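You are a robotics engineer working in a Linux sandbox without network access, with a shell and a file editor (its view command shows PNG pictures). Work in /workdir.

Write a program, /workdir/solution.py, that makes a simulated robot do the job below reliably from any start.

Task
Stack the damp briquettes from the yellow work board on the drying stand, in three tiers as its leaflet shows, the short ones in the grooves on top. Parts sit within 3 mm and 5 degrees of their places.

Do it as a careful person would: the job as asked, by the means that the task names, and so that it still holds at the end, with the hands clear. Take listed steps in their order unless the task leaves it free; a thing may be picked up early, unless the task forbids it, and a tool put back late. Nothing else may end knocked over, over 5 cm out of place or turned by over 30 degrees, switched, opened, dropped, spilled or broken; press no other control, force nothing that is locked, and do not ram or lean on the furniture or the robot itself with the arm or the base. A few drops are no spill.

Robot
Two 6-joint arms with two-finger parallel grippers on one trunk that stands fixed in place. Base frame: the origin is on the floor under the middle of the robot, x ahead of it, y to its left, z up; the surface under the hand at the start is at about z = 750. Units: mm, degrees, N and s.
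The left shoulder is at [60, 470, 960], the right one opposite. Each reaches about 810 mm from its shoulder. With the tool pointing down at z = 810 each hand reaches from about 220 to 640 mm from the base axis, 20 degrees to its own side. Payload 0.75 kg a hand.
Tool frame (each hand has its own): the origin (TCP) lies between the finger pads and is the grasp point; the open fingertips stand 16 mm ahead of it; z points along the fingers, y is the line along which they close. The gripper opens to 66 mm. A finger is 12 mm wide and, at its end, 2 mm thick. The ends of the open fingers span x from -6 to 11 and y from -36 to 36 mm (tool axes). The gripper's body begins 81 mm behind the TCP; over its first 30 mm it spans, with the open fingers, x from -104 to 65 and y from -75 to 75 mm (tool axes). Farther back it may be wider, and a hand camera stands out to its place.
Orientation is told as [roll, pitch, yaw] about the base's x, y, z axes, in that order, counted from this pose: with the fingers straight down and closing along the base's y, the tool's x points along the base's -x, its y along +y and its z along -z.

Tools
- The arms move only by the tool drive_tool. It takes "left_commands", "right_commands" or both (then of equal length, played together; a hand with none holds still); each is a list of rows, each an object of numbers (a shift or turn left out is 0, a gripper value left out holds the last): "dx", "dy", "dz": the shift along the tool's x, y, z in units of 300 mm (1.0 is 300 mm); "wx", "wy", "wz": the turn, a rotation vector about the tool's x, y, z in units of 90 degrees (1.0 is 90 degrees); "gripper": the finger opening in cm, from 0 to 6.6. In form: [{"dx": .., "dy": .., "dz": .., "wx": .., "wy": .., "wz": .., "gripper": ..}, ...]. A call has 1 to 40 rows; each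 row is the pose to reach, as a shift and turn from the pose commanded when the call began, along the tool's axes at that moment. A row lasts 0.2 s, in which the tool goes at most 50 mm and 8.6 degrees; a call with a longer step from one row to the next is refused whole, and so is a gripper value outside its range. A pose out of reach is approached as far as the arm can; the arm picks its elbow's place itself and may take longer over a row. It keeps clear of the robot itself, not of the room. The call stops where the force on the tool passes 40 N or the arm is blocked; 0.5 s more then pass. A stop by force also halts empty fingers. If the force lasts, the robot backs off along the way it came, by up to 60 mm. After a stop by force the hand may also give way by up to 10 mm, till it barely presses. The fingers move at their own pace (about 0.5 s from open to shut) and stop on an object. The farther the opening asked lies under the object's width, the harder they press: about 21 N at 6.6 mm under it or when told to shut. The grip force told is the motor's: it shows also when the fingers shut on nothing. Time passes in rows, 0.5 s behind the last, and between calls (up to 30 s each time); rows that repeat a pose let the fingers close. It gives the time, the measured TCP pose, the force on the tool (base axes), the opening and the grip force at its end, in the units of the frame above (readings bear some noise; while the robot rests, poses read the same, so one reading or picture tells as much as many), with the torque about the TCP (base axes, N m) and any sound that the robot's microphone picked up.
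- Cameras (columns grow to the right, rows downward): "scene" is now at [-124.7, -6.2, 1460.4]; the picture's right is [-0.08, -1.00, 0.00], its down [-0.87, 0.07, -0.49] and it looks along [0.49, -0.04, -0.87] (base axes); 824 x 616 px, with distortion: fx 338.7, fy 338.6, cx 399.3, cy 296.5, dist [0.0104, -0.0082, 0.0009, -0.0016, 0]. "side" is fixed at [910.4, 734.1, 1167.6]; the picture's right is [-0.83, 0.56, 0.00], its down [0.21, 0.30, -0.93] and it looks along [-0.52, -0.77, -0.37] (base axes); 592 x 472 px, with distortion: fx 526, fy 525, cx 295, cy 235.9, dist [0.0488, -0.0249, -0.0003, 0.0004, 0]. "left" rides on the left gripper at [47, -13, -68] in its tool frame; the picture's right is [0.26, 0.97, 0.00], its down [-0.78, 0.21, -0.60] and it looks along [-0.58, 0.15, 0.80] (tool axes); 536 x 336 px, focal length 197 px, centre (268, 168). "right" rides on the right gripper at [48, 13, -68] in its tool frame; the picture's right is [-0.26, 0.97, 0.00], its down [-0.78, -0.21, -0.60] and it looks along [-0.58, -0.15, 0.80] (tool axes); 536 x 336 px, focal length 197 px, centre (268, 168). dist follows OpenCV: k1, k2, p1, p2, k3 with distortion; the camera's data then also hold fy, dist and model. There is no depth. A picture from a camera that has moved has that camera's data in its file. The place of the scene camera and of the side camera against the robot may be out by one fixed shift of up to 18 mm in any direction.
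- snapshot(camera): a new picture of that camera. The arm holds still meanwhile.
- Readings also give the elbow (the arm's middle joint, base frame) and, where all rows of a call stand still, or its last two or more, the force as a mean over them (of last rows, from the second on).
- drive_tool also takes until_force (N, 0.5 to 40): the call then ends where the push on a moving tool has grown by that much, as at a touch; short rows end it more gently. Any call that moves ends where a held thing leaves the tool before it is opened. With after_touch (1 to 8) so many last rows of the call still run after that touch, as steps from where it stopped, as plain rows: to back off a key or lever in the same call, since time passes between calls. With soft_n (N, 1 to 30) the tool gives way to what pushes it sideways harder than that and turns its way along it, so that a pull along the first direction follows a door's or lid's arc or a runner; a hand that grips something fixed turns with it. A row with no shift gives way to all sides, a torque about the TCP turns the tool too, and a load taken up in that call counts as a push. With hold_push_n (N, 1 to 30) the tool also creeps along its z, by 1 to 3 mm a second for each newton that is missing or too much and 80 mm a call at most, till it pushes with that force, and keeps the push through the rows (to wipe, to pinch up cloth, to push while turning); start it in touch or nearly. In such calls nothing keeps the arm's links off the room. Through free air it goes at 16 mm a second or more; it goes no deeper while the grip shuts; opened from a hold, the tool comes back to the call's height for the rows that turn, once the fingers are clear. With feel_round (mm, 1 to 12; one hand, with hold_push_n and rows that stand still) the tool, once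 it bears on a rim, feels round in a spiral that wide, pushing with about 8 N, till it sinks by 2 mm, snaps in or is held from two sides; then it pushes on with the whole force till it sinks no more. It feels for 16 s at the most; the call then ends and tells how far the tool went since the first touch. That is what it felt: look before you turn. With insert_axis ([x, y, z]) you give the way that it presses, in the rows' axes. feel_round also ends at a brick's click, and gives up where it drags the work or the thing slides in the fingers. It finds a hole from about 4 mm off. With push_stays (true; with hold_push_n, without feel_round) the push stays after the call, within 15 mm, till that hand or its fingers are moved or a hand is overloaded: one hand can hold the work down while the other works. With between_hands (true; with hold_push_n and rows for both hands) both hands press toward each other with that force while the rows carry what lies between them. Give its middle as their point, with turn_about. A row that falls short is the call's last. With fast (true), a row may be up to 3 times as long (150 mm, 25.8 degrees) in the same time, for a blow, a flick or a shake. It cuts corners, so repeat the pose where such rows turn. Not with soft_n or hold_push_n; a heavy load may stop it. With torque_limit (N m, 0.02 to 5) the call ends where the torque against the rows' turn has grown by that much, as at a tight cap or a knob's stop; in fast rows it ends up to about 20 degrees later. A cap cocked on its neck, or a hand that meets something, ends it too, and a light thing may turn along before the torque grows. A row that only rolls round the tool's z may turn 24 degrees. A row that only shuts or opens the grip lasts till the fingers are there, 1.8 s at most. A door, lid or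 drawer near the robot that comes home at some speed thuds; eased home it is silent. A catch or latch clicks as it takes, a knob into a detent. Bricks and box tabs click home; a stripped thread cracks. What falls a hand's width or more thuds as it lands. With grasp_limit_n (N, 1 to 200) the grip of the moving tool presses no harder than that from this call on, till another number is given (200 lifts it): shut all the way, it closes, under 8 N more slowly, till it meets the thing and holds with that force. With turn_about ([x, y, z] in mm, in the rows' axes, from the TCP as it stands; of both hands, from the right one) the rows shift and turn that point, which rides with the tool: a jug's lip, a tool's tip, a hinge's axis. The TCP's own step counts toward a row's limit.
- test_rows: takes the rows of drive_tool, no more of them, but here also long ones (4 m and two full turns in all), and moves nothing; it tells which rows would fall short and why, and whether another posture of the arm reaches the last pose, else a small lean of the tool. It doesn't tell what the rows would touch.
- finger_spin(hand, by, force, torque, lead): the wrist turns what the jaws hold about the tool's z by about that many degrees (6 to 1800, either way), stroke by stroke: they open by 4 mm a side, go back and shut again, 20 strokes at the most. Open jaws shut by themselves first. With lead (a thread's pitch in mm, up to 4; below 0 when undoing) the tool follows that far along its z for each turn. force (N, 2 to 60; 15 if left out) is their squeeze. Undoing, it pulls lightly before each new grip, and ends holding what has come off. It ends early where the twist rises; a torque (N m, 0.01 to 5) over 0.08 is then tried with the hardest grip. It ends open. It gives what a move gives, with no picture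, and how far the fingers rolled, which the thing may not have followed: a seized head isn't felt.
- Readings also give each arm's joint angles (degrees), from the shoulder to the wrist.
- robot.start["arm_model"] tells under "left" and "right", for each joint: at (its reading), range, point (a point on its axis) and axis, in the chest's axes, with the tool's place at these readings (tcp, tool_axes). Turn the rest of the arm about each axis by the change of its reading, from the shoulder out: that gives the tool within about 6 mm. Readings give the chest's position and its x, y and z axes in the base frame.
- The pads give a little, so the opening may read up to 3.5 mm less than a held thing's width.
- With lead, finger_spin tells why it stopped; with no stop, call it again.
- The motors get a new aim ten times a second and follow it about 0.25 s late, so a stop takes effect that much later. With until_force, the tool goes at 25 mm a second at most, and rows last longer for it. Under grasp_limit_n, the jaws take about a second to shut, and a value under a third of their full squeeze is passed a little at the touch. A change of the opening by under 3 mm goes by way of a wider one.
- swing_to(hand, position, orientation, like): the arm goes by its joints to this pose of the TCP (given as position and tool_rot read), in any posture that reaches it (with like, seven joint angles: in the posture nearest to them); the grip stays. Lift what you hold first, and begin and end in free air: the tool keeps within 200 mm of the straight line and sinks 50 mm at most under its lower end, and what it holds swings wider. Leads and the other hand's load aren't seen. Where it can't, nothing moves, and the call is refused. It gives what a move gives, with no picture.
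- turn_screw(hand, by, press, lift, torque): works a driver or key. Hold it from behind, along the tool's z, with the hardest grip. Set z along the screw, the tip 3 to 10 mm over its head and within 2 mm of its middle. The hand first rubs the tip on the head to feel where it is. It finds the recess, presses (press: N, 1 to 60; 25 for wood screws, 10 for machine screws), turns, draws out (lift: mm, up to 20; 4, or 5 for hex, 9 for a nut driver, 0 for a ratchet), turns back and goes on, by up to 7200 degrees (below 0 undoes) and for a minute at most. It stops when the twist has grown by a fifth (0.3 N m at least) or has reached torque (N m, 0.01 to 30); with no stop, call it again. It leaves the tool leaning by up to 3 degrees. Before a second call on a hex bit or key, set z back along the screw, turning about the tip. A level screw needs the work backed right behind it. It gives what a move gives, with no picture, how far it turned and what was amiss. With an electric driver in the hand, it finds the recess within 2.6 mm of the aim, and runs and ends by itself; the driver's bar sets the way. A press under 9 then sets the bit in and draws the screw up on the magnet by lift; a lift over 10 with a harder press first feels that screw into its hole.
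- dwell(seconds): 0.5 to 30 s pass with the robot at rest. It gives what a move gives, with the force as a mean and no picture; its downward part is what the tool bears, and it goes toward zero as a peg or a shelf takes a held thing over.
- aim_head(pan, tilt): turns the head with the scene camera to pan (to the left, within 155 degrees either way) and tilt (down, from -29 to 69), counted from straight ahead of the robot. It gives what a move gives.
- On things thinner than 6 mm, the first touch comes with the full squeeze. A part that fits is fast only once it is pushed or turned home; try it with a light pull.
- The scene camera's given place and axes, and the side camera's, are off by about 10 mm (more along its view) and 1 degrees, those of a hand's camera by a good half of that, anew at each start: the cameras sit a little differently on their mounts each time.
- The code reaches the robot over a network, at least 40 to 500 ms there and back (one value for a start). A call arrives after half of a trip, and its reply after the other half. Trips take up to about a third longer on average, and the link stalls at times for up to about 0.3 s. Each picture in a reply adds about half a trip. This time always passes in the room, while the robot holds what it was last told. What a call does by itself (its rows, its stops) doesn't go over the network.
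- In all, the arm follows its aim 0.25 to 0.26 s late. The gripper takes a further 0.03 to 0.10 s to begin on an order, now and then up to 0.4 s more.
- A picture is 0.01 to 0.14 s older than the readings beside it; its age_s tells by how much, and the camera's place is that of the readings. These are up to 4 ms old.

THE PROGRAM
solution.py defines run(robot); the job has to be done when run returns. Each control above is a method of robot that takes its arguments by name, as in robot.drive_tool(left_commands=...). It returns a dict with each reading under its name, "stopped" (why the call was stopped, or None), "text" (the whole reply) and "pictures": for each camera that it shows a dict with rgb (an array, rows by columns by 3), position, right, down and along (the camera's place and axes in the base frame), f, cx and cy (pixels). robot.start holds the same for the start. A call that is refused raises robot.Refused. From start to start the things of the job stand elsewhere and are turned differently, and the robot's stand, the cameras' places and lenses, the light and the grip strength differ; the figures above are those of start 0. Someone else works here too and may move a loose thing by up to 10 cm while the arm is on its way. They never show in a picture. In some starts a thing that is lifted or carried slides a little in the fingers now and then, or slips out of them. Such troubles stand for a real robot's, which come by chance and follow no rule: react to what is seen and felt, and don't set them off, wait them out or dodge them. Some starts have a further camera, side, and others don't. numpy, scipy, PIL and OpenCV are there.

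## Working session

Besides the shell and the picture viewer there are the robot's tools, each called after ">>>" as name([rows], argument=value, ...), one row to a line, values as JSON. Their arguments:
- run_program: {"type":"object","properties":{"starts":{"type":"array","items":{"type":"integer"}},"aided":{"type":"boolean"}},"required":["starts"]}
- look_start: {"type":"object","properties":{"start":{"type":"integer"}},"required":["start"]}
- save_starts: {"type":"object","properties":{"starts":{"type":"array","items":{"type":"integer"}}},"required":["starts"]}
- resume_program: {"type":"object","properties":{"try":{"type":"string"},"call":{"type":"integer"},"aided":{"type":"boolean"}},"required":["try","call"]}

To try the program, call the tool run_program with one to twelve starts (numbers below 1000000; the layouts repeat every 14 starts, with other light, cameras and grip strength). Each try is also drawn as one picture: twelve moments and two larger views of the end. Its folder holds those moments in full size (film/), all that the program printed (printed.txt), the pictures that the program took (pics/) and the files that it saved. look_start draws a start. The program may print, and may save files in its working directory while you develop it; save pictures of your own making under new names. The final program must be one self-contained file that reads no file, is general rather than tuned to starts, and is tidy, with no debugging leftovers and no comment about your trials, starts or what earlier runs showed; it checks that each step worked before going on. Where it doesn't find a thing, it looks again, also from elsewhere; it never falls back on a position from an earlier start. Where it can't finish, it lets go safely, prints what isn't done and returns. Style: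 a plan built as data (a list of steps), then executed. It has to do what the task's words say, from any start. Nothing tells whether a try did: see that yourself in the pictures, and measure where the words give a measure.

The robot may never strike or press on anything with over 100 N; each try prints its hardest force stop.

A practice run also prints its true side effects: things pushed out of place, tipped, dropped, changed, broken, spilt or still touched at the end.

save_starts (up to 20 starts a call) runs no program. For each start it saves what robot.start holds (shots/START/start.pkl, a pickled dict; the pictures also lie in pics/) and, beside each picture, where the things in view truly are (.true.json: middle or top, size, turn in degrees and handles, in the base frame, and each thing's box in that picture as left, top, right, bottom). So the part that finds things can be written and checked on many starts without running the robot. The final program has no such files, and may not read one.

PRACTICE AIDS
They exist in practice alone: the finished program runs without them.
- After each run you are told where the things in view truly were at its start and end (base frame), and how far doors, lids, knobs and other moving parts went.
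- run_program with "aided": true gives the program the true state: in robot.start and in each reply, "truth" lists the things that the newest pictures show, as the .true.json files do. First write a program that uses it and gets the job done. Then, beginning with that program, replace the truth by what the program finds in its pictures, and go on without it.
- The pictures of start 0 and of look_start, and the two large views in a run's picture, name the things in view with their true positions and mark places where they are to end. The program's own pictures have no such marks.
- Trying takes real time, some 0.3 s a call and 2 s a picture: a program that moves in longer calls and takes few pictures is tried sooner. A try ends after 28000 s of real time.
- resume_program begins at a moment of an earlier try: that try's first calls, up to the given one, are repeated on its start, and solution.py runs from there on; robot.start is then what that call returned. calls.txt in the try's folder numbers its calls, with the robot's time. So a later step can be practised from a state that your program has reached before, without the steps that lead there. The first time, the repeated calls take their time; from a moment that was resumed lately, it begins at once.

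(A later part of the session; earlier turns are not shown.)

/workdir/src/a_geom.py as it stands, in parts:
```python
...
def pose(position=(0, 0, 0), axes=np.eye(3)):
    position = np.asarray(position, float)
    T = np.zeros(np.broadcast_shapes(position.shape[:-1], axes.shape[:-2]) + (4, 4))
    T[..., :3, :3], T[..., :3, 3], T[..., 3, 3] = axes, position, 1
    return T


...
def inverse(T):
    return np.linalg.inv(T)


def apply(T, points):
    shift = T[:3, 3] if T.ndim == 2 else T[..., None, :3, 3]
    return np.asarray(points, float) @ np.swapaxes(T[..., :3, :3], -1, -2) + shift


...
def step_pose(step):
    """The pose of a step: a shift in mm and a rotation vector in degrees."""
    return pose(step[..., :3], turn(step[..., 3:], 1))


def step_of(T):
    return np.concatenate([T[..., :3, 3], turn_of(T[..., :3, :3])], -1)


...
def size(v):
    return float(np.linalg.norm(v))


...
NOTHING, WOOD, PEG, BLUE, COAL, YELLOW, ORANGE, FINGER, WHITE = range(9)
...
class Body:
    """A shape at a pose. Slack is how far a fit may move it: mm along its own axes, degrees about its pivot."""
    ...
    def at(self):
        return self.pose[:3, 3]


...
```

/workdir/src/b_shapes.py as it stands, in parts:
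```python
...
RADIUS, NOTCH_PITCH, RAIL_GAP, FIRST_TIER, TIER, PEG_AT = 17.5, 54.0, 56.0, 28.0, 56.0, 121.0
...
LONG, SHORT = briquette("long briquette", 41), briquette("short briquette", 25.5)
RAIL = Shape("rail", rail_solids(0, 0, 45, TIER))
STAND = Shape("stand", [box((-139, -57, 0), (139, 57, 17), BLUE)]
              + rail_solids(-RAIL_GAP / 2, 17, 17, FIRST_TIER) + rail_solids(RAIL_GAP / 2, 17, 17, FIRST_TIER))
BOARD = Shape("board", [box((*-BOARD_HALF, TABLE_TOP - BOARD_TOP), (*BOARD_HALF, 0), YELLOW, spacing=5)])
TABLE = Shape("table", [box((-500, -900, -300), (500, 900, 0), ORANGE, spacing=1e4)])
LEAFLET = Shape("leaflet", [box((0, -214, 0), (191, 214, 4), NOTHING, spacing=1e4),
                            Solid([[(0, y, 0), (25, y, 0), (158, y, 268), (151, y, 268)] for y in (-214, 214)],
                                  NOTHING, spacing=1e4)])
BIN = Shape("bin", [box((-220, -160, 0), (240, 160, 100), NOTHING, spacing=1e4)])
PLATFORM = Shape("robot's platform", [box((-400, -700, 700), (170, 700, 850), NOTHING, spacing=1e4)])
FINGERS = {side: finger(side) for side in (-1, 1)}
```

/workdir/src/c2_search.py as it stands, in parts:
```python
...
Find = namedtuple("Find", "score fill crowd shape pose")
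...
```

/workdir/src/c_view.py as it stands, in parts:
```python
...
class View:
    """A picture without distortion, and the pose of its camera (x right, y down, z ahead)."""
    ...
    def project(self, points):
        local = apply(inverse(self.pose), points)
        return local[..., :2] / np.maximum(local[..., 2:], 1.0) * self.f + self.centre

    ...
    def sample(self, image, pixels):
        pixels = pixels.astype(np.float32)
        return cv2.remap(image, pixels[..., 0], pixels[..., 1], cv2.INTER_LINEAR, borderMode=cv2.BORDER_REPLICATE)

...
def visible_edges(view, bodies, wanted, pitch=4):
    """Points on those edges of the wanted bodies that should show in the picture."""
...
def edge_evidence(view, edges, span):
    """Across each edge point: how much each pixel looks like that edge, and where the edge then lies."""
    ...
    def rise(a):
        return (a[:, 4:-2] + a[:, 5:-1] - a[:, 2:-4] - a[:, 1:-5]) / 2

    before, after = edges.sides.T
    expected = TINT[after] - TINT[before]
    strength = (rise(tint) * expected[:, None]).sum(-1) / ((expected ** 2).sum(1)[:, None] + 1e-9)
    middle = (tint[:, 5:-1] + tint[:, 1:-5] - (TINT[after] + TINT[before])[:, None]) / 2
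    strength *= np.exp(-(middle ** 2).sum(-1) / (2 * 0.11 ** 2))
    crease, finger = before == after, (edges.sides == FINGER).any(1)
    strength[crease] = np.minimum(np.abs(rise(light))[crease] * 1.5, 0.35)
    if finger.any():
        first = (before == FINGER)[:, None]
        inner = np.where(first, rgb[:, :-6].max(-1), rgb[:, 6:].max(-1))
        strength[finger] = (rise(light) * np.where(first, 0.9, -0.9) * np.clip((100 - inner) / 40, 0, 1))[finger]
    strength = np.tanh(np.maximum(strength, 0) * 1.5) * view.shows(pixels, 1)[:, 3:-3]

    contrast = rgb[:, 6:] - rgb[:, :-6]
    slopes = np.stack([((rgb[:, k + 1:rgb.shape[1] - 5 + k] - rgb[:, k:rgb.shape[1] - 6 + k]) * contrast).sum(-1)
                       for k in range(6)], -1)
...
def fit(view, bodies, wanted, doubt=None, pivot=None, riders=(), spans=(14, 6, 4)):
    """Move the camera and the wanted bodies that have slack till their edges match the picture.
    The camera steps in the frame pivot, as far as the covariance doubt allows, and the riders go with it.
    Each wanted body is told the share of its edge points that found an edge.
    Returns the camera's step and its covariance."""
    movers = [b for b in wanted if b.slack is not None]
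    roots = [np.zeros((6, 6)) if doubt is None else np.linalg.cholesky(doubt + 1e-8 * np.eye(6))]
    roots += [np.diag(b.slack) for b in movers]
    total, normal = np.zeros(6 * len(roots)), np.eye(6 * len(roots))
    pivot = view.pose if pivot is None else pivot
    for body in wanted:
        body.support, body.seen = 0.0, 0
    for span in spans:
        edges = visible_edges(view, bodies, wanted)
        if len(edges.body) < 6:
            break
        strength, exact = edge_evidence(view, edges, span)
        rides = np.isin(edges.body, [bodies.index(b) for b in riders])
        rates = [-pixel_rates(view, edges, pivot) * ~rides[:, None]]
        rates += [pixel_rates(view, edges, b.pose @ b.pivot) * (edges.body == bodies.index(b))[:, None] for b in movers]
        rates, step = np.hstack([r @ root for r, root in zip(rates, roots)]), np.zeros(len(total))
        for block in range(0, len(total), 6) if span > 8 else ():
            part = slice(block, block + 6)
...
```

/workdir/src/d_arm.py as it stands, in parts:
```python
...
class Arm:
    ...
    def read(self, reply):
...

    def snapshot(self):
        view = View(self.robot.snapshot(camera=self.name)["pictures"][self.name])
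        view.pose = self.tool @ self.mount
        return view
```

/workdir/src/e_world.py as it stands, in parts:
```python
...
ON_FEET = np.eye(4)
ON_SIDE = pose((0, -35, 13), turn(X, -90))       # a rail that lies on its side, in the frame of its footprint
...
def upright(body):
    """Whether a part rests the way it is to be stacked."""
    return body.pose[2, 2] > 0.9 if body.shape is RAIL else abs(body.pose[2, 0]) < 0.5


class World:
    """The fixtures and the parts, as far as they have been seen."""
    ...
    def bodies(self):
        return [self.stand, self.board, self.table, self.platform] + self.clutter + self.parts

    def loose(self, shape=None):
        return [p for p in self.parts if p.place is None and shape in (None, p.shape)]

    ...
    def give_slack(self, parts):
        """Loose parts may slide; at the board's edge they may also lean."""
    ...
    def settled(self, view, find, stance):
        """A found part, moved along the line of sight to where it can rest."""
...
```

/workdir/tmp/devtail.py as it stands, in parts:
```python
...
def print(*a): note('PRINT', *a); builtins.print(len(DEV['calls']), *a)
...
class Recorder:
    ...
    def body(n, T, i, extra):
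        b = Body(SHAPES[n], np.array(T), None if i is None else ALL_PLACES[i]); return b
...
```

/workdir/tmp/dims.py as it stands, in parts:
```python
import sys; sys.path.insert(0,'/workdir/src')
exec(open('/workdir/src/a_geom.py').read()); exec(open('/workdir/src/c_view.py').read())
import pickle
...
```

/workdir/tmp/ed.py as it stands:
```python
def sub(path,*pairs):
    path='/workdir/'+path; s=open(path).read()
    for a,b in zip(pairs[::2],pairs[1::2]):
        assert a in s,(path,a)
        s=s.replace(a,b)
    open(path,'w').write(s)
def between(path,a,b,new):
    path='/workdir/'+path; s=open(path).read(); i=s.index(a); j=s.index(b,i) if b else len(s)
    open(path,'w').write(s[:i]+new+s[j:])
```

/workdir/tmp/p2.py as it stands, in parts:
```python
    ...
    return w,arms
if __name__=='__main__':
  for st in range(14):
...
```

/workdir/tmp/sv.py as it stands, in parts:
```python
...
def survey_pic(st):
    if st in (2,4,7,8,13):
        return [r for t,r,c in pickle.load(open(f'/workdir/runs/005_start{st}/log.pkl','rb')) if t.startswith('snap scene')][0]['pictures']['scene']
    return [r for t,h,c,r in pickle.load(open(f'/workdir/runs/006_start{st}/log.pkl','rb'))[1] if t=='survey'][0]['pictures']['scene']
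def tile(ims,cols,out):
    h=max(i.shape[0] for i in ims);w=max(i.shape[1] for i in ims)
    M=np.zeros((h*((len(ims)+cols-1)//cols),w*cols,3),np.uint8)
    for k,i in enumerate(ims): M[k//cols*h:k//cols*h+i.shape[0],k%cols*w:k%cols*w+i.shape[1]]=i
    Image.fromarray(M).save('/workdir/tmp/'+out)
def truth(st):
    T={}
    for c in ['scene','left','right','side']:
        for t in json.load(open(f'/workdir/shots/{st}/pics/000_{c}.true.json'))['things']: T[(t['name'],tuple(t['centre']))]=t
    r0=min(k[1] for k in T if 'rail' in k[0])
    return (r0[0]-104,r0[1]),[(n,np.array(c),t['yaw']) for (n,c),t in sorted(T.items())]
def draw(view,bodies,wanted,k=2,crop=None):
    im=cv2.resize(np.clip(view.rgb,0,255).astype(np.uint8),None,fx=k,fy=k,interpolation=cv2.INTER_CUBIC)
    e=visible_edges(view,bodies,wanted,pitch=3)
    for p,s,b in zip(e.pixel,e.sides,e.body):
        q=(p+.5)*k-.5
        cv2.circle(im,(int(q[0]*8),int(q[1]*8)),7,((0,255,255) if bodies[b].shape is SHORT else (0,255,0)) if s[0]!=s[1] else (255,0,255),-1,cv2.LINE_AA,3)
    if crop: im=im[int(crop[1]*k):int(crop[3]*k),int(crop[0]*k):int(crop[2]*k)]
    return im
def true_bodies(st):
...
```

```bash
cd /workdir/tmp && cat > lk.py <<'E'
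# usage: lk.py RUN cols fit# fit# ...   (negative: before the fit)
import sys
from sv import *
SH={s.name:s for s in (LONG,SHORT,RAIL,STAND,BOARD,TABLE,LEAFLET,BIN,PLATFORM)}; SH['finger1']=FINGERS[1]; SH['finger-1']=FINGERS[-1]
def load(run): return pickle.load(open(f'/workdir/runs/{run}/dev.pkl','rb'))
def picture(D,call):
    while D['calls'][call-1][0]!='snapshot': call-=1
    p=dict(list(D['calls'][call-1][2]['pictures'].values())[0]); p['rgb']=cv2.imdecode(np.frombuffer(p['rgb'],np.uint8),cv2.IMREAD_COLOR); return p
def scene(D,k,before=False):
    L=D['looks'][k]; v=View(picture(D,L['call'])); v.pose=L['v0'] if before else L['v']; B=[];W=[]
    for n,a,b,w,sl,su,se in L['bodies']:
        B.append(Body(SH[n],a if before else b)); B[-1].slack=sl
        if w: W.append(B[-1])
    return v,B,W,L
if __name__=='__main__':
    D=load(sys.argv[1]); ims=[]
    for a in sys.argv[3:]:
        raw=a.startswith('r'); a=a.lstrip('r')
        v,B,W,L=scene(D,abs(int(a)),a.startswith('-'))
        k=2 if v.rgb.shape[1]<600 else 2.5
        crop=None if v.rgb.shape[1]<600 else (230,140,680,400)
        if raw:
            im=cv2.resize(np.clip(v.rgb,0,255).astype(np.uint8),None,fx=k,fy=k,interpolation=cv2.INTER_CUBIC)
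            if crop: im=im[int(crop[1]*k):int(crop[3]*k),int(crop[0]*k):int(crop[2]*k)]
        else: im=draw(v,B,[b for b in B if b in W or b.shape.name=='finger'],k,crop)
        im=np.ascontiguousarray(im); cv2.putText(im,'%s call %d'%(a,L['call']),(5,22),0,0.7,(255,255,0),2); ims.append(im)
    tile(ims,int(sys.argv[2]),'m1.png')
E
export OMP_NUM_THREADS=1 OPENBLAS_NUM_THREADS=1; python3 lk.py 008_start0 2 47 64 -65 82
```

```text
(no output)
```

View /workdir/tmp/m1.png

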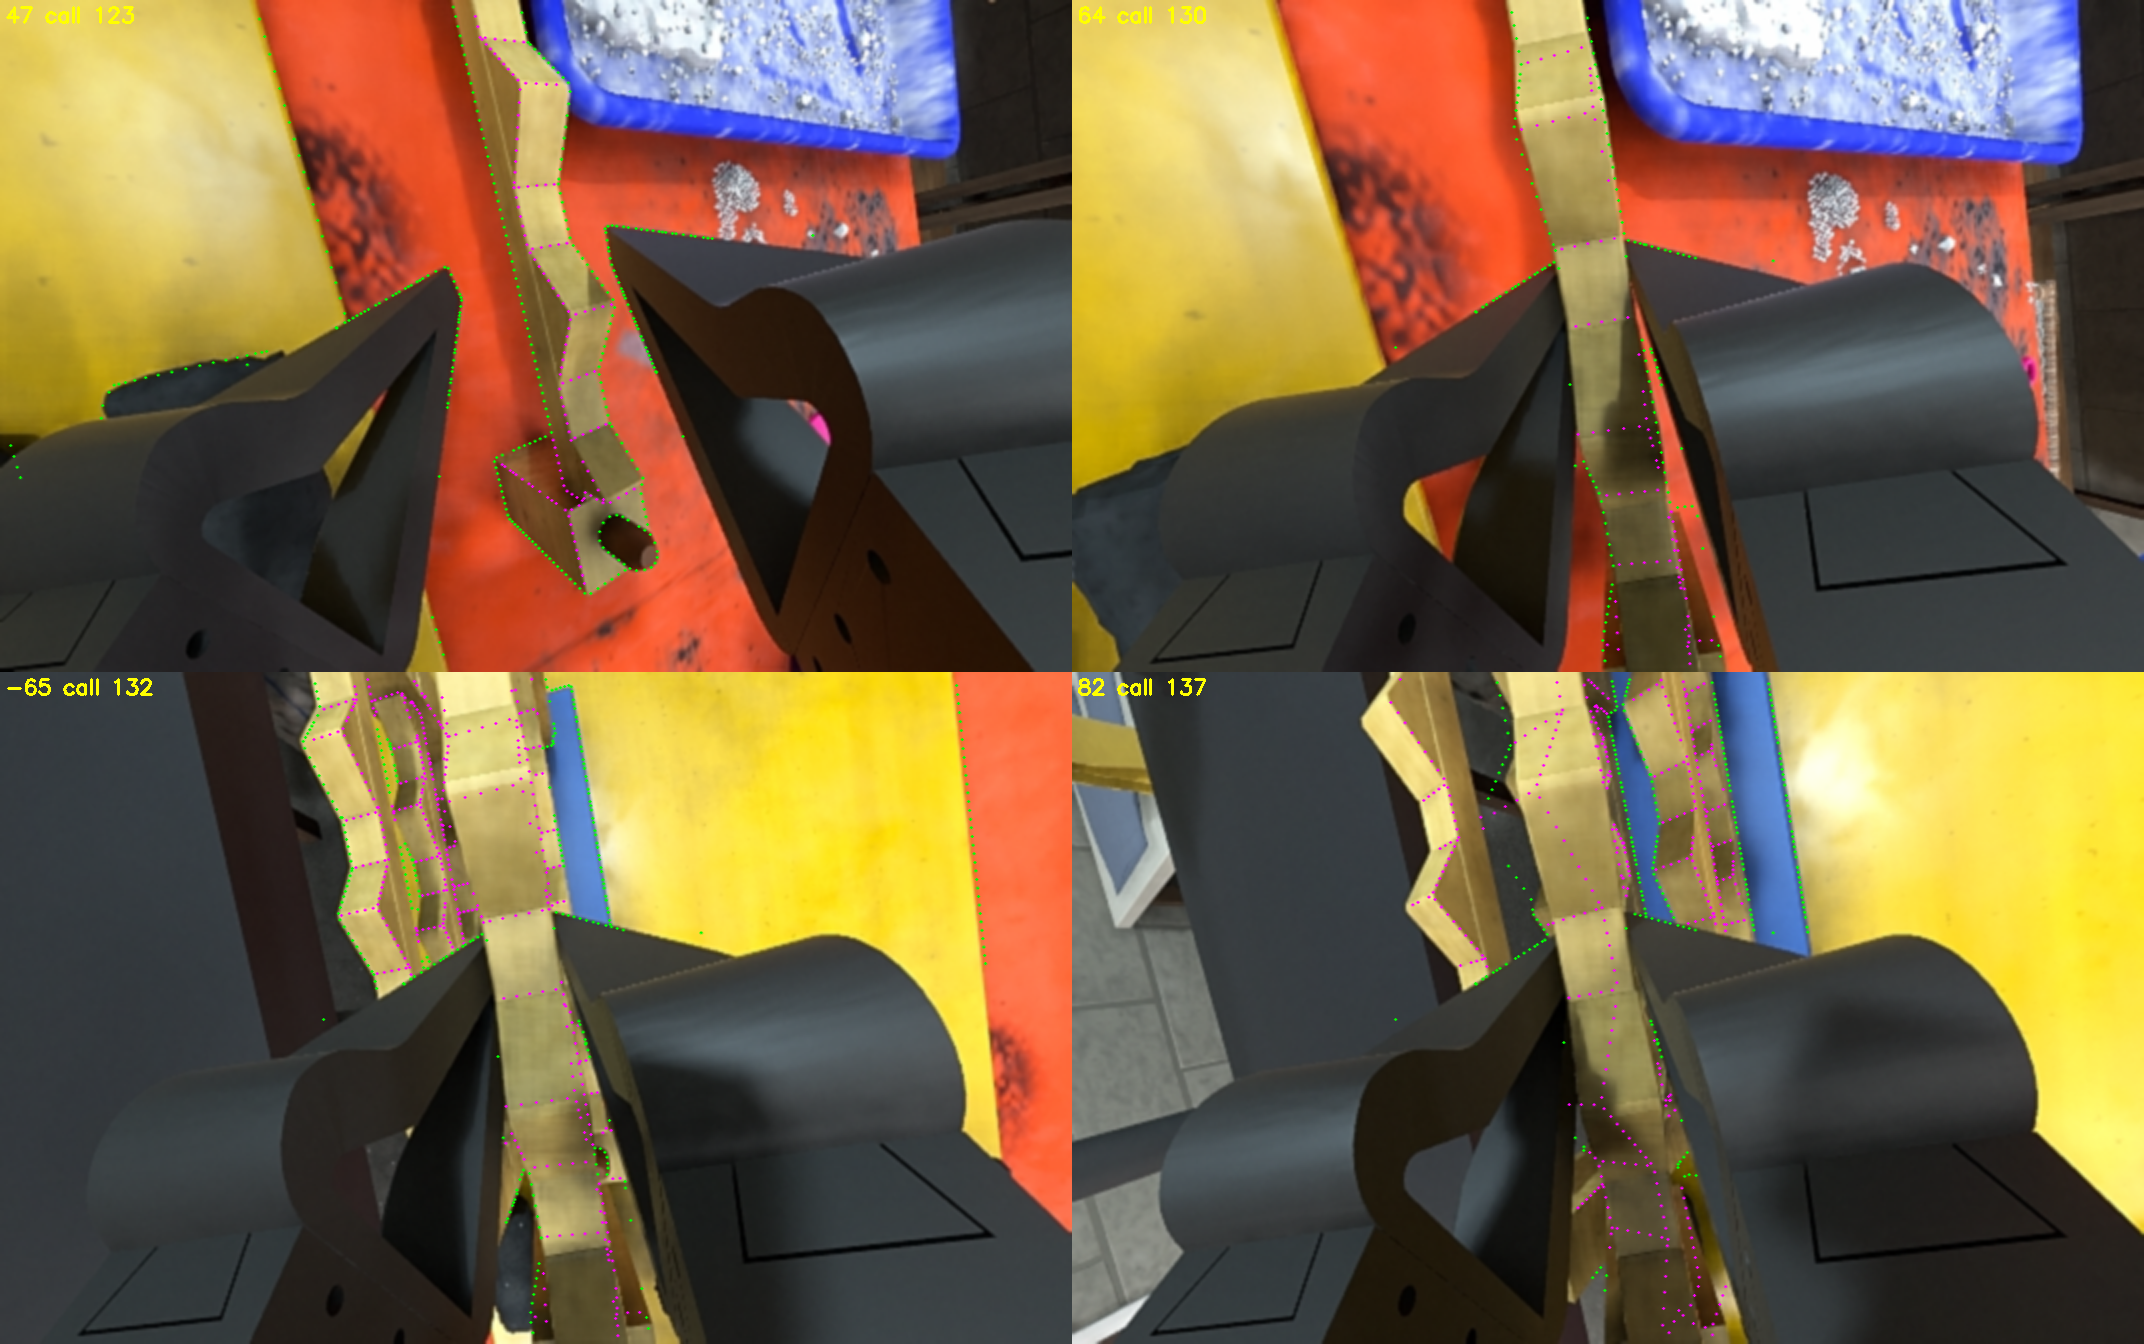

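```bash
cd /workdir && sed -n '/^98 .*TAKE/,/^124 /p' runs/008_start4/log.txt | grep -v "drive\|step 0.0 0.0 0.0 0.0 0.0 0.0" | cut -c1-170; echo; grep -E "TAKE|PUT|PLACED|PRINT|STOP|SURVEY|grip|inhand" runs/008_start8/log.txt | tail -22 | cut -c1-170
```

```text
98 208 TAKE left rail 695 51 759 hd -89  z 0.57 -0.25 -0.78 grip -23.8 -1.7 53.4 q -35 76 26 11 37 58
101 218   fit#39 step -0.3 0.5 0.1 -0.1 -0.1 -0.0 | bo100/35 ra94/136 0.1s
103 221   fit#40 step -0.0 -0.0 -0.0 0.0 -0.0 -0.0 | bo97/34 ra93/137 0.1s
106 228    grip (0, 200) 15.1 33.2
108 230   fit#41 step 0.0 0.0 0.0 -0.0 0.0 -0.0 | bo100/14 *ra43/46 0.1s
108 230    inhand -12.3 -28.7 47.8 axis -0.964 0.002 0.265 up -0.22 0.57 -0.79 w 15.1
108 230 PUT left rail 650 71 759 hd 91  z 0.55 -0.26 -0.79 grip -24.5 -0.9 51.6 q -36 63 52 14 25 54
110 234 PRINT second pair of rails: the left hand's picture does not show what was expected
112 242 SCENE
113 242 SURVEY [12, 3, 1] cpu 32
113 242 PUT left rail 650 71 759 hd 91  z 0.55 -0.26 -0.79 grip -24.5 -0.9 51.6 q -36 63 52 14 25 54
116 253    inhand -11.5 -20.0 51.6 axis -0.964 0.024 0.266 up -0.23 0.42 -0.88 w 15.1
118 257    inhand -11.9 -23.1 50.4 axis -0.965 0.015 0.261 up -0.22 0.47 -0.85 w 15.1
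119 259    grip (23.1,) 23.0 0.2
121 261   fit#79 step -0.2 0.2 -0.3 0.0 -0.0 -0.1 | bo100/19 ra37/112 0.2s
121 261 PLACED  lags -0.00 0.43 0.26 -0.37 -0.26 0.52 0.00 2.24 1.25 0.01 -0.15 0.82
123 270 SCENE

74 153 PLACED RA 1.2 0.4 -0.8 0.2d lags -0.18 0.50 0.43 -0.01 -0.10 -0.31 0.05 2.00 0.46 0.13 0.13 0.09
77 161 SURVEY [12, 3, 2] cpu 16
77 161 TAKE left rail 525 42 759 hd -90  z 0.00 -0.50 -0.87 grip 1.8 0.0 56.5 q -34 64 48 -32 54 71
87 181    grip (0, 200) 13.1 30.1
88 183 PUT left rail 297 42 843 hd -90 place z 0.00 -0.50 -0.87 grip 1.8 0.0 56.5 q -53 26 97 -32 35 58
90 186    inhand 30.2 0.2 48.2 axis -0.870 -0.003 0.493 up -0.49 -0.00 -0.87 w 13.1
95 193    inhand 30.3 0.2 48.1 axis -0.870 -0.001 0.493 up -0.49 -0.00 -0.87 w 13.1
97 196    inhand 30.1 0.3 48.1 axis -0.871 0.001 0.491 up -0.49 -0.00 -0.87 w 13.1
98 198    grip (21.1,) 21.1 0.1
100 201 PLACED RA 1.1 1.6 -0.8 0.4d lags -0.33 0.14 0.27 0.02 -0.44 0.00 0.37 1.58 0.86 0.05 0.38 0.11
103 208 SURVEY [12, 3, 1] cpu 18
103 208 TAKE right rail 620 -18 750 hd -89  z 0.50 0.51 -0.70 grip 31.3 0.1 50.9 q 38 72 42 13 20 106
112 228    grip (0, 200) 9.8 30.1
114 230    inhand 4.2 -6.5 58.1 axis -0.883 -0.017 -0.469 up 0.46 0.10 -0.88 w 9.8
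114 230 PUT right rail 353 42 843 hd -90 place z 0.08 0.47 -0.88 grip 30.9 1.9 49.8 q 57 45 68 13 41 137
116 235    inhand 4.3 -5.8 56.6 axis -0.878 -0.017 -0.479 up 0.48 0.09 -0.88 w 9.8
121 242    inhand 3.4 -5.5 55.3 axis -0.865 -0.012 -0.502 up 0.50 0.08 -0.86 w 9.8
125 247    inhand 3.1 -5.6 54.8 axis -0.859 -0.010 -0.512 up 0.51 0.09 -0.86 w 9.8
129 252    inhand 3.0 -5.6 54.8 axis -0.858 -0.009 -0.514 up 0.51 0.09 -0.86 w 9.8
131 255    inhand 2.6 -5.6 54.7 axis -0.854 -0.006 -0.521 up 0.52 0.08 -0.85 w 9.8
132 257    grip (17.8,) 17.8 0.2
134 260 PLACED RA 1.6 -0.4 -0.5 0.4d lags -0.23 0.59 0.27 -0.57 -0.45 -0.62 0.10 2.00 0.82 0.44 0.34 0.37
```

```bash
cd /workdir/tmp && export OMP_NUM_THREADS=1 OPENBLAS_NUM_THREADS=1; grep -n "fit#" ../runs/008_start4/log.txt | sed -n '58,82p' | cut -c1-150; python3 lk.py 008_start4 2 -41 -58 -78 79
```

```text
148:108 230   fit#57 step 0.0 0.0 0.0 0.0 0.0 0.0 | ra14/76 0.1s
152:110 234   fit#58 step 0.0 0.0 0.0 0.0 0.0 0.0 | *ra38/37 0.1s
156:113 242   fit#59 step 0.0 0.0 0.0 0.0 0.0 0.0 | lo100/27 lo100/25 lo100/33 lo100/32 lo87/31 lo93/29 lo100/25 lo78/23 lo89/28 lo100/24 lo100/16 lo1
157:113 242   fit#60 step 0.0 0.0 0.0 0.0 0.0 0.0 | lo14/29 sh75/12 sh27/26 0.0s
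161:116 253   fit#61 step 0.0 0.0 0.0 0.0 0.0 0.0 | *ra47/38 0.1s
162:116 253   fit#62 step 0.0 0.0 0.0 0.0 0.0 0.0 | ra42/38 0.1s
163:116 253   fit#63 step 0.0 0.0 0.0 0.0 0.0 0.0 | ra47/38 0.1s
164:116 253   fit#64 step 0.0 0.0 0.0 0.0 0.0 0.0 | ra20/45 0.1s
165:116 253   fit#65 step 0.0 0.0 0.0 0.0 0.0 0.0 | ra28/39 0.1s
166:116 253   fit#66 step 0.0 0.0 0.0 0.0 0.0 0.0 | ra21/48 0.1s
167:116 253   fit#67 step 0.0 0.0 0.0 0.0 0.0 0.0 | ra19/48 0.1s
168:116 253   fit#68 step 0.0 0.0 0.0 0.0 0.0 0.0 | ra22/37 0.1s
169:116 253   fit#69 step 0.0 0.0 0.0 0.0 0.0 0.0 | ra17/41 0.1s
170:116 253   fit#70 step 0.0 0.0 0.0 0.0 0.0 0.0 | ra22/45 0.1s
171:116 253   fit#71 step 0.0 0.0 0.0 0.0 0.0 0.0 | ra16/32 0.0s
172:116 253   fit#72 step 0.0 0.0 0.0 0.0 0.0 0.0 | ra14/57 0.1s
173:116 253   fit#73 step 0.0 0.0 0.0 0.0 0.0 0.0 | ra15/52 0.1s
174:116 253   fit#74 step 0.0 0.0 0.0 0.0 0.0 0.0 | ra23/43 0.1s
175:116 253   fit#75 step 0.0 0.0 0.0 0.0 0.0 0.0 | ra49/43 0.1s
176:116 253   fit#76 step 0.0 0.0 0.0 0.0 0.0 0.0 | ra15/61 0.1s
177:116 253   fit#77 step 0.0 0.0 0.0 0.0 0.0 0.0 | ra6/72 0.1s
180:118 257   fit#78 step 0.0 0.0 0.0 0.0 0.0 0.0 | *ra78/54 0.1s
184:121 261   fit#79 step -0.2 0.2 -0.3 0.0 -0.0 -0.1 | bo100/19 ra37/112 0.2s
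188:124 270   fit#80 step 0.0 0.0 0.0 0.0 0.0 0.0 | ra76/89 lo100/26 lo100/25 lo100/33 lo100/32 lo87/31 lo93/29 lo100/25 lo83/23 lo93/27 lo100/24 lo10
189:124 270   fit#81 step 0.0 0.0 0.0 0.0 0.0 0.0 | sh43/14 sh26/27 sh21/24 sh12/25 0.0s
```

View /workdir/tmp/m1.png

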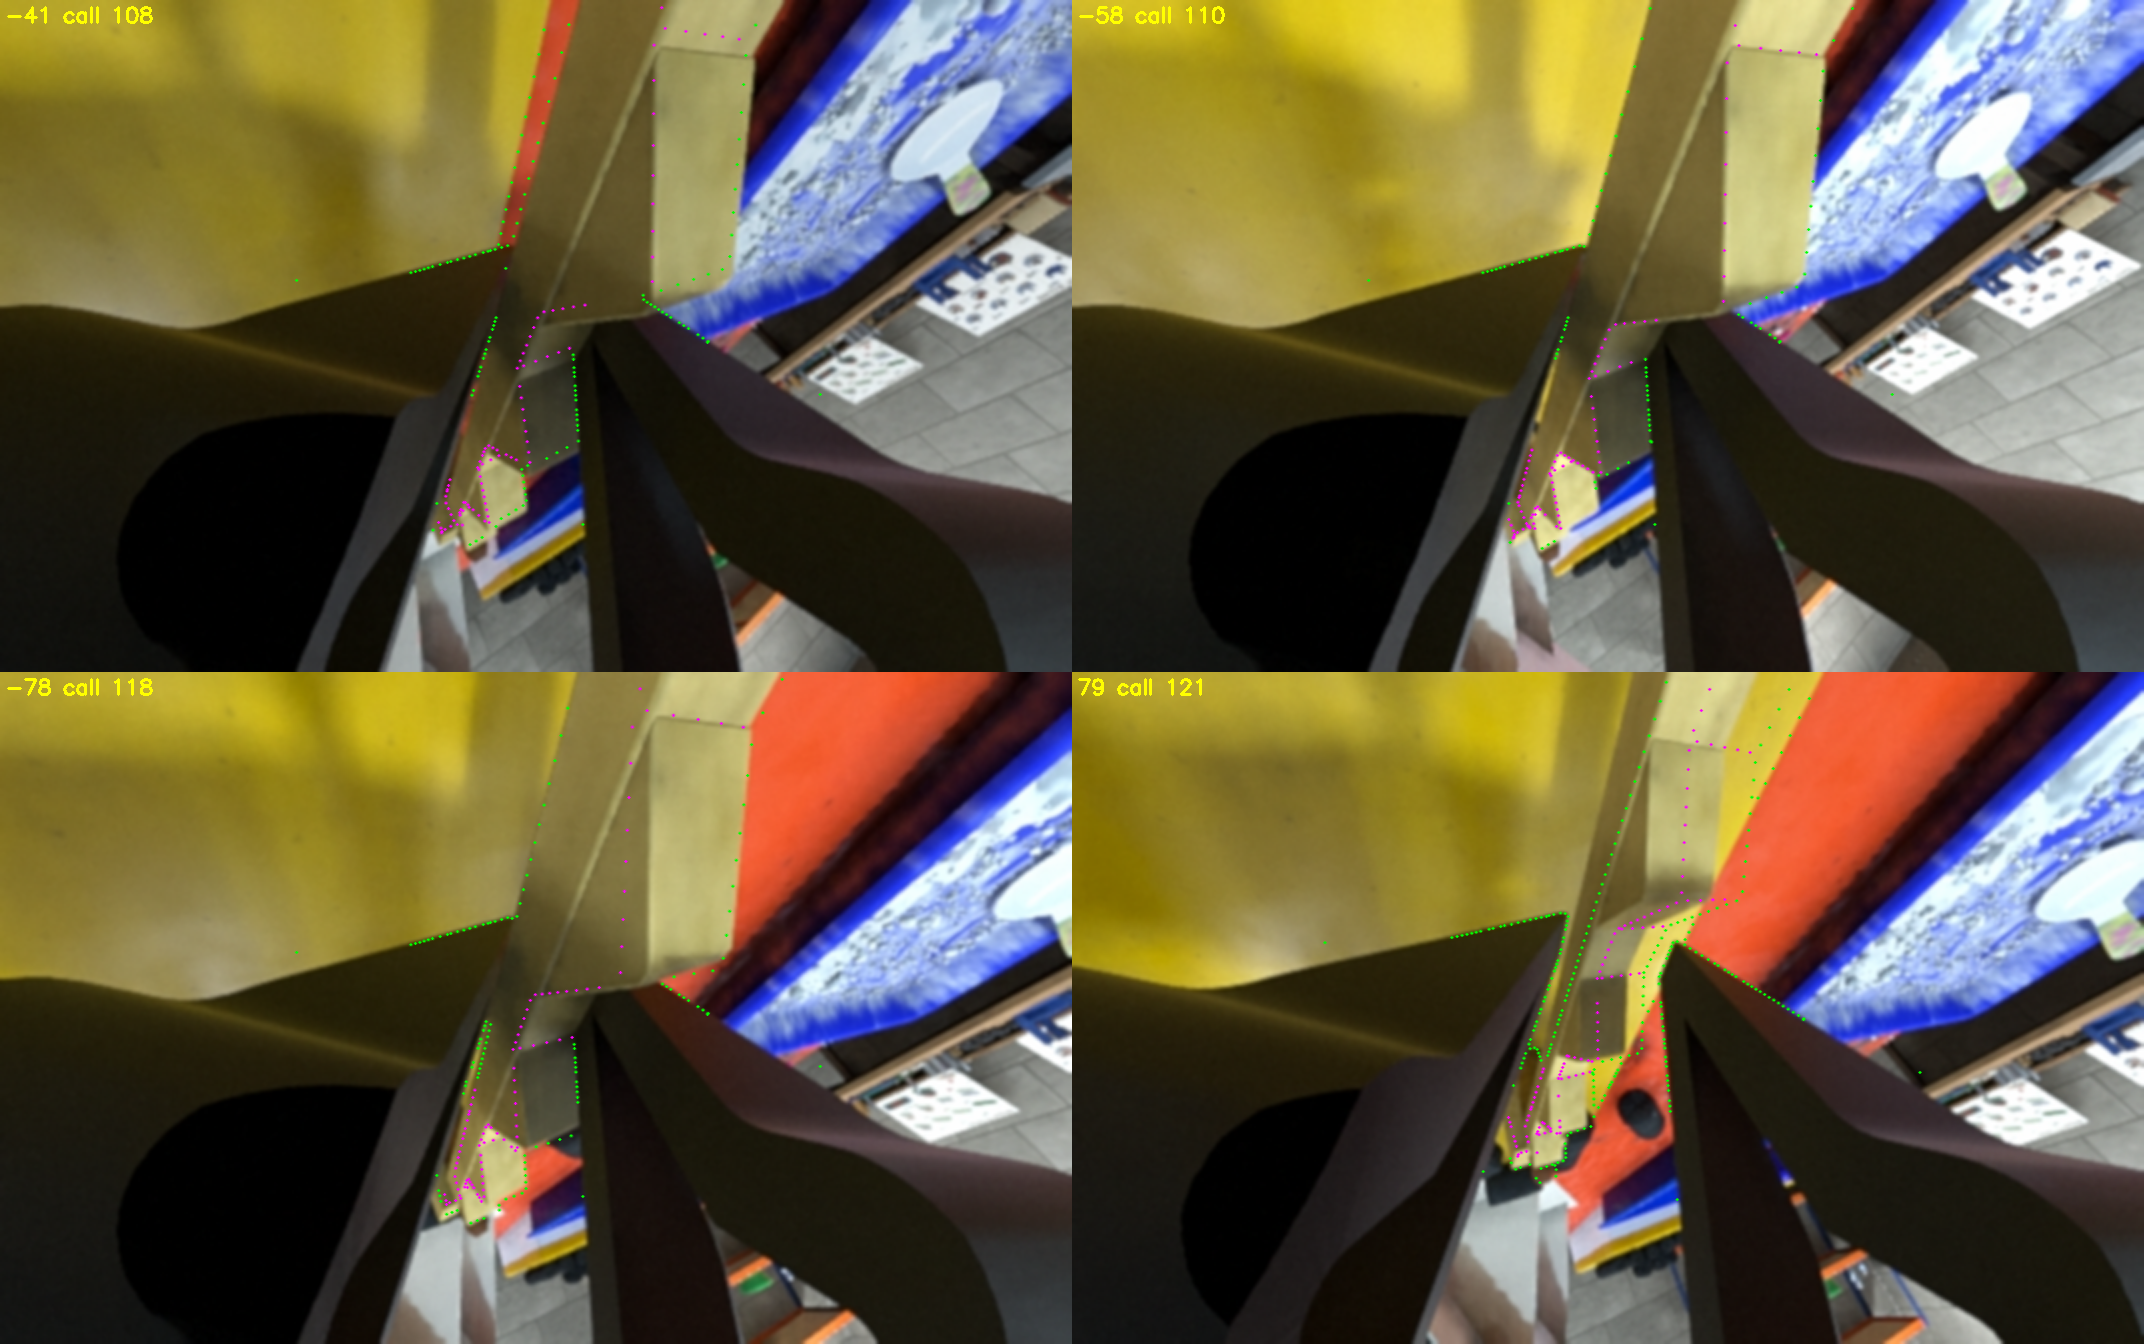

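```bash
cd /workdir/tmp && export OMP_NUM_THREADS=1 OPENBLAS_NUM_THREADS=1; cp ../src/c_view.py c_view_old.py; python3 - <<'E'
exec(open('ed.py').read())
sub('src/c_view.py',
"""    crease, finger = before == after, (edges.sides == FINGER).any(1)
    strength[crease] = np.minimum(np.abs(rise(light))[crease] * 1.5, 0.35)
""","""    wood, finger = (edges.sides == WOOD).any(1), (edges.sides == FINGER).any(1)
    any_change = np.minimum(np.hypot(rise(light) * 1.5, np.linalg.norm(rise(tint), axis=-1) * 3), 0.35)
    strength[wood] = np.maximum(strength, any_change)[wood]
""")
E
cat > ih.py <<'E'
import sys
from lk import *
def all_support(view,B,part):
    e=visible_edges(view,B,[part]); s,ex=edge_evidence(view,e,4); off=np.arange(-4,5)
    pick=(s**2*np.exp(-off**2/(8*1.2**2))).argmax(1); l=np.arange(len(pick)); m=(s[l,pick]>0.3)&(np.abs(ex[l,pick])<1.5); c=e.sides[:,0]==e.sides[:,1]
    return m[~c].sum(),(~c).sum(),m[c].sum(),c.sum()
run=sys.argv[1]; D=load(run); ref=int(sys.argv[2])
v,B,W,L=scene(D,ref); part=[B[i] for i in L['riders'] if B[i].shape.name!='finger'][0]; truth=inverse(v.pose)@part.pose; 
for k in map(int,sys.argv[3:]):
    v,B,W,L=scene(D,k); part=[B[i] for i in L['riders'] if B[i].shape.name!='finger'][0]
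    tool0=L['pivot']; tool=v.pose@inverse(L['v0'])@tool0
    v0,B0,_,_=scene(D,k,True); start=v.pose@inverse(v0.pose)@B0[B.index(part)].pose
    part.pivot=pose((inverse(start)@tool)[:3,3]); axis=(inverse(start)@tool)[:3,1]
    part.pose=v.pose@truth; print('look',k,'truth',all_support(v,B,part))
    moves = [np.zeros(6)] + [np.r_[X * mm, 0 * X] for mm in (-16, -8, 8, 16)]
    moves += [np.r_[0 * X, axis * degrees] for degrees in (-20, -10, 10, 20)]
    moves += [np.r_[0 * X, X * degrees] for degrees in (-36, -24, -12, 12, 24, 36)]
    R=[]
    for m in moves:
        part.pose=start@part.pivot@step_pose(m)@inverse(part.pivot); part.slack=np.array([3,3,3,6,4,3.])
        fit(v,B,[part],spans=(20,10,5,4)); a=all_support(v,B,part); off=step_of(inverse(v.pose@truth@part.pivot)@part.pose@part.pivot)
        R.append((2*(a[0]+a[2])-a[1]-a[3],a,off))
    for r in sorted(R,key=lambda r:-r[0])[:4]: print('   ',r[0],*r[1],r[2].round(1))
E
grep -n "\*ra" ../runs/008_start0/log.txt | tail -12 | cut -c1-140
```

```text
136:112 229   fit#42 step 0.1 -0.0 -0.2 -0.0 -0.0 -0.0 | st100/93 bo100/67 *ra82/38 RA95/96 0.4s
158:130 265   fit#48 step -0.0 0.0 0.0 -0.0 -0.0 -0.0 | bo100/20 *ra48/77 lo82/11 0.1s
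178:132 270   fit#65 step 0.1 -0.5 -0.1 -0.2 -0.0 -0.0 | st100/37 bo100/33 *ra41/34 RA100/26 RA38/74 RA100/19 0.5s
200:137 280   fit#82 step 0.1 0.1 0.1 0.1 0.0 0.1 | st100/102 *ra4/24 RA100/32 0.3s
221:141 286   fit#99 step 0.3 -0.2 0.1 0.1 0.1 -0.0 | st98/105 *ra27/33 RA56/9 RA97/33 0.3s
242:145 292   fit#116 step 0.1 -0.2 -0.1 0.0 0.1 0.0 | st98/103 *ra41/27 RA89/9 RA100/27 0.3s
263:149 298   fit#133 step 0.1 0.2 0.1 0.0 0.0 0.0 | st99/105 *ra4/26 RA45/11 RA97/31 0.3s
284:153 304   fit#150 step 0.2 -0.3 0.1 -0.1 -0.0 -0.0 | st93/76 bo100/32 *ra33/84 RA100/34 RA52/58 RA100/11 0.2s
305:157 310   fit#167 step -0.0 0.0 0.2 0.0 -0.0 -0.0 | st100/84 bo100/34 *ra89/88 RA100/38 RA0/26 lo0/9 0.3s
315:163 330   fit#170 step -0.0 0.1 0.2 0.0 0.0 0.0 | st100/76 bo100/34 *ra80/70 RA92/25 RA30/60 RA95/20 0.5s
321:168 336   fit#171 step 0.2 -0.1 0.1 -0.0 -0.0 -0.0 | st100/78 bo100/33 *ra86/88 RA100/36 RA0/28 lo0/10 0.3s
324:170 339   fit#172 step 0.2 -0.1 -0.1 0.0 -0.0 0.0 | st100/78 bo100/46 *ra90/86 RA100/41 RA100/30 lo8/12 0.4s
```

```bash
cd /workdir/tmp && export OMP_NUM_THREADS=1 OPENBLAS_NUM_THREADS=1; python3 ih.py 008_start0 171 48 65;  python3 ih.py 008_start4 58 41 58 61
```

```text
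look 48 truth (np.int64(58), np.int64(89), np.int64(15), np.int64(53))
    106 93 93 34 55 [ 0.2 -0.2 -0.7  0.5  2.2 -0.5]
    103 95 97 33 56 [ 0.2 -0.1 -0.8  1.1  2.3 -0.6]
    100 92 93 32 55 [ 0.2 -0.2 -0.8  0.8  2.3 -0.6]
    -37 32 87 38 90 [ -0.2  -1.6  -3.7 -12.5   7.7   0.6]
look 65 truth (np.int64(22), np.int64(38), np.int64(47), np.int64(94))
    60 37 40 63 100 [-0.  -0.3 -1.6  0.5  1.2 -0.4]
    55 34 37 62 100 [ 0.  -0.4 -1.6 -0.1  1.1 -0.3]
    25 26 39 63 114 [-0.4  0.  -3.   2.6  5.8 -0.8]
    13 32 41 37 84 [-0.8  0.8 -5.3  2.  -6.2 -1.3]
look 41 truth (np.int64(36), np.int64(40), np.int64(73), np.int64(89))
    104 39 40 76 86 [-0.1 -0.2  0.2 -0.1  0.5  0.3]
    94 38 40 74 90 [ 0.1  0.   0.1 -0.3  0.1 -0. ]
    94 38 40 74 90 [-0.  -0.   0.1 -0.1 -0.  -0.1]
    93 39 40 72 89 [-0.1 -0.1  0.1 -0.1  0.1  0. ]
look 58 truth (np.int64(35), np.int64(36), np.int64(73), np.int64(89))
    97 35 36 77 91 [-0.1 -0.1  0.1  0.1  0.   0. ]
    92 34 34 76 94 [-0.1 -0.   0.1  1.1  0.   0.1]
    89 33 36 72 85 [ 0.  -0.1  0.1 -0.9  0.   0. ]
    88 33 36 73 88 [ 0.1  0.  -0.  -0.1 -0.  -0. ]
look 61 truth (np.int64(38), np.int64(39), np.int64(75), np.int64(89))
    101 36 38 77 87 [-0.1 -0.2  0.2  0.7 -0.3  0. ]
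    101 37 39 76 86 [-0.  -0.3  0.2 -0.2 -0.3  0. ]
    99 37 38 76 89 [-0.1 -0.1  0.2  1.5 -0.4  0. ]
    96 40 43 72 85 [ 0.1 -0.1  0.2  0.5 -0.4 -0.1]
```

```bash
cd /workdir/tmp && export OMP_NUM_THREADS=1 OPENBLAS_NUM_THREADS=1; python3 - <<'E'
exec(open('ed.py').read())
sub('src/c_view.py',
"""        for body in wanted:
            own = (edges.body == bodies.index(body)) & (edges.sides[:, 0] != edges.sides[:, 1])
            body.seen = int(own.sum())
            body.support = float(matched[own].mean()) if body.seen else 0.0
""","""        for body in wanted:
            votes = (edges.body == bodies.index(body)) * np.where(edges.sides[:, 0] == edges.sides[:, 1], 0.4, 1)
            body.seen = float(votes.sum())
            body.support = float(votes @ matched / body.seen) if body.seen else 0.0
""")
E
cat > t2.py <<'E'
import sys
from sv import *
P=pickle.load(open('surveys.pkl','rb')); ims=[]
for st in (list(map(int,sys.argv[1:])) or range(14)):
    t=time.time(); v=View(P[st]); w=World(v); TB=true_bodies(st); to_true=TB[0].pose@inverse(w.stand.pose); out=[]; used=set()
    for b in TB[3:]:
        c=[p for p in w.parts if p.shape is b.shape]; mid=b.shape.corners.mean(0)
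        p=min(c,key=lambda p:size(apply(to_true@p.pose,mid)-apply(b.pose,mid))); d=size(apply(to_true@p.pose,mid)-apply(b.pose,mid))
        if d>6 or upright(p)!=upright(b): out.append('%s@%s off %.0f %s'%(b.shape.name[:4],b.at[:2].round(),d,upright(p)))
    print(st,[len(w.loose(s)) for s in (LONG,SHORT,RAIL)],'rails',['%.0f/%.0f'%(100*p.support,p.seen) for p in w.loose(RAIL)],out,'%.0fs'%(time.time()-t))
    if sys.argv[1:]: ims.append(draw(v,w.bodies,w.parts+[w.stand],4,(270,190,570,370)))
if ims: tile(ims,2 if len(ims)>1 else 1,'m1.png')
E
python3 t2.py; python3 t2.py 6
```

```text
0 [12, 3, 4] rails ['86/106', '94/90', '83/120', '82/98'] [] 5s
1 [12, 3, 4] rails ['94/108', '83/136', '78/89', '82/116'] ['long@[ 712. -149.] off 8 True'] 5s
2 [12, 3, 4] rails ['89/99', '81/111', '83/137', '77/96'] ['long@[ 652. -209.] off 8 True', 'rail@[517.  59.] off 11 True'] 5s
3 [12, 3, 4] rails ['92/105', '87/134', '81/109', '74/89'] ['long@[665. -75.] off 8 True', 'rail@[580. 175.] off 8 True'] 5s
4 [12, 3, 4] rails ['73/84', '83/118', '91/89', '77/94'] ['long@[ 739. -181.] off 9 True'] 7s
5 [12, 2, 4] rails ['90/107', '86/134', '71/95', '80/110'] [] 4s
6 [12, 3, 4] rails ['86/133', '82/119', '83/102', '87/88'] ['rail@[627. -89.] off 70 False'] 9s
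7 [11, 3, 4] rails ['93/106', '86/142', '85/124', '76/98'] ['long@[610. 213.] off 161 True', 'long@[ 622. -166.] off 8 True', 'rail@[517. 109.] off 9 True'] 5s
8 [12, 3, 4] rails ['83/121', '87/153', '95/136', '84/133'] ['long@[579. 191.] off 6 True'] 4s
9 [11, 3, 4] rails ['94/126', '87/155', '80/115', '84/126'] ['long@[615. -14.] off 219 True', 'long@[ 658. -224.] off 7 True'] 4s
10 [12, 2, 4] rails ['82/104', '85/137', '81/118', '76/91'] [] 4s
11 [12, 3, 4] rails ['92/98', '86/130', '84/104', '75/87'] ['long@[679. -72.] off 9 True'] 4s
12 [12, 3, 4] rails ['83/128', '72/77', '92/83', '76/93'] ['rail@[520.  59.] off 8 True'] 4s
13 [12, 3, 4] rails ['85/129', '79/87', '82/106', '95/80'] ['long@[ 621. -174.] off 11 True', 'rail@[602.  80.] off 8 False'] 7s
6 [12, 3, 4] rails ['86/133', '82/119', '83/102', '87/88'] ['rail@[627. -89.] off 70 False'] 9s
```

View /workdir/tmp/m1.png

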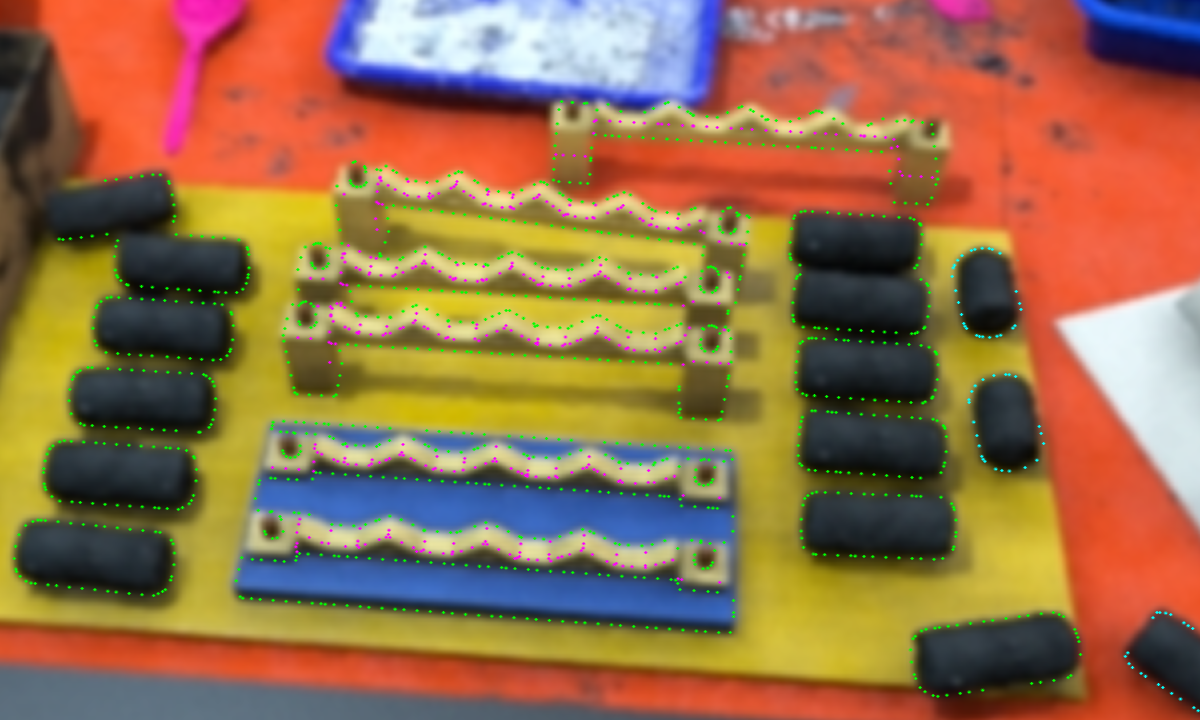

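```bash
cd /workdir/tmp && export OMP_NUM_THREADS=1 OPENBLAS_NUM_THREADS=1; cat > t7.py <<'E'
from sv import *
P=pickle.load(open('surveys.pkl','rb'))
for st in (6,13):
    v=View(P[st]); w=World(v)
    p=[p for p in w.loose(RAIL) if not upright(p)][0]; w.parts.remove(p)
    f=Find(0,0,0,RAIL,p.pose)
    for stance in (ON_SIDE,ON_FEET):
        b=w.settled(v,f,stance); w.give_slack([b]); fit(v,w.bodies+[b],[b],spans=(10,5,4))
        e=visible_edges(v,w.bodies+[b],[b],pitch=2); s,ex=edge_evidence(v,e,4); peg=(e.sides==PEG).any(1)
        tops=v.project(apply(b.pose,[(x,0,TIER+8) for x in (-PEG_AT,PEG_AT)]))
        print(st,upright(b),b.at.round(),'%.2f %.0f'%(b.support,b.seen),'peg',peg.sum(),s[peg][:,3:6].max(1).mean().round(2),v.sample(v.rgb,tops[None]).round())
E
python3 t7.py
```

```text
6 False [628. -88. 763.] 0.89 89 peg 0 nan [[[123. 101.  77.]
  [183. 164. 108.]]]
6 True [635. -86. 750.] 0.86 116 peg 29 0.41 [[[108.  82.  65.]
  [118.  82.  50.]]]
13 False [603.  82. 763.] 0.88 82 peg 0 nan [[[224. 219. 159.]
  [233. 232. 165.]]]
13 True [614.  77. 751.] 0.70 104 peg 29 0.5 [[[176.  88.  57.]
  [172. 148. 100.]]]/workdir/tmp/t7.py:11: RuntimeWarning: Mean of empty slice.
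  print(st,upright(b),b.at.round(),'%.2f %.0f'%(b.support,b.seen),'peg',peg.sum(),s[peg][:,3:6].max(1).mean().round(2),v.sample(v.rgb,tops[None]).round())
numpy/_core/_methods.py:144: RuntimeWarning: invalid value encountered in scalar divide
  ret = ret.dtype.type(ret / rcount)
```

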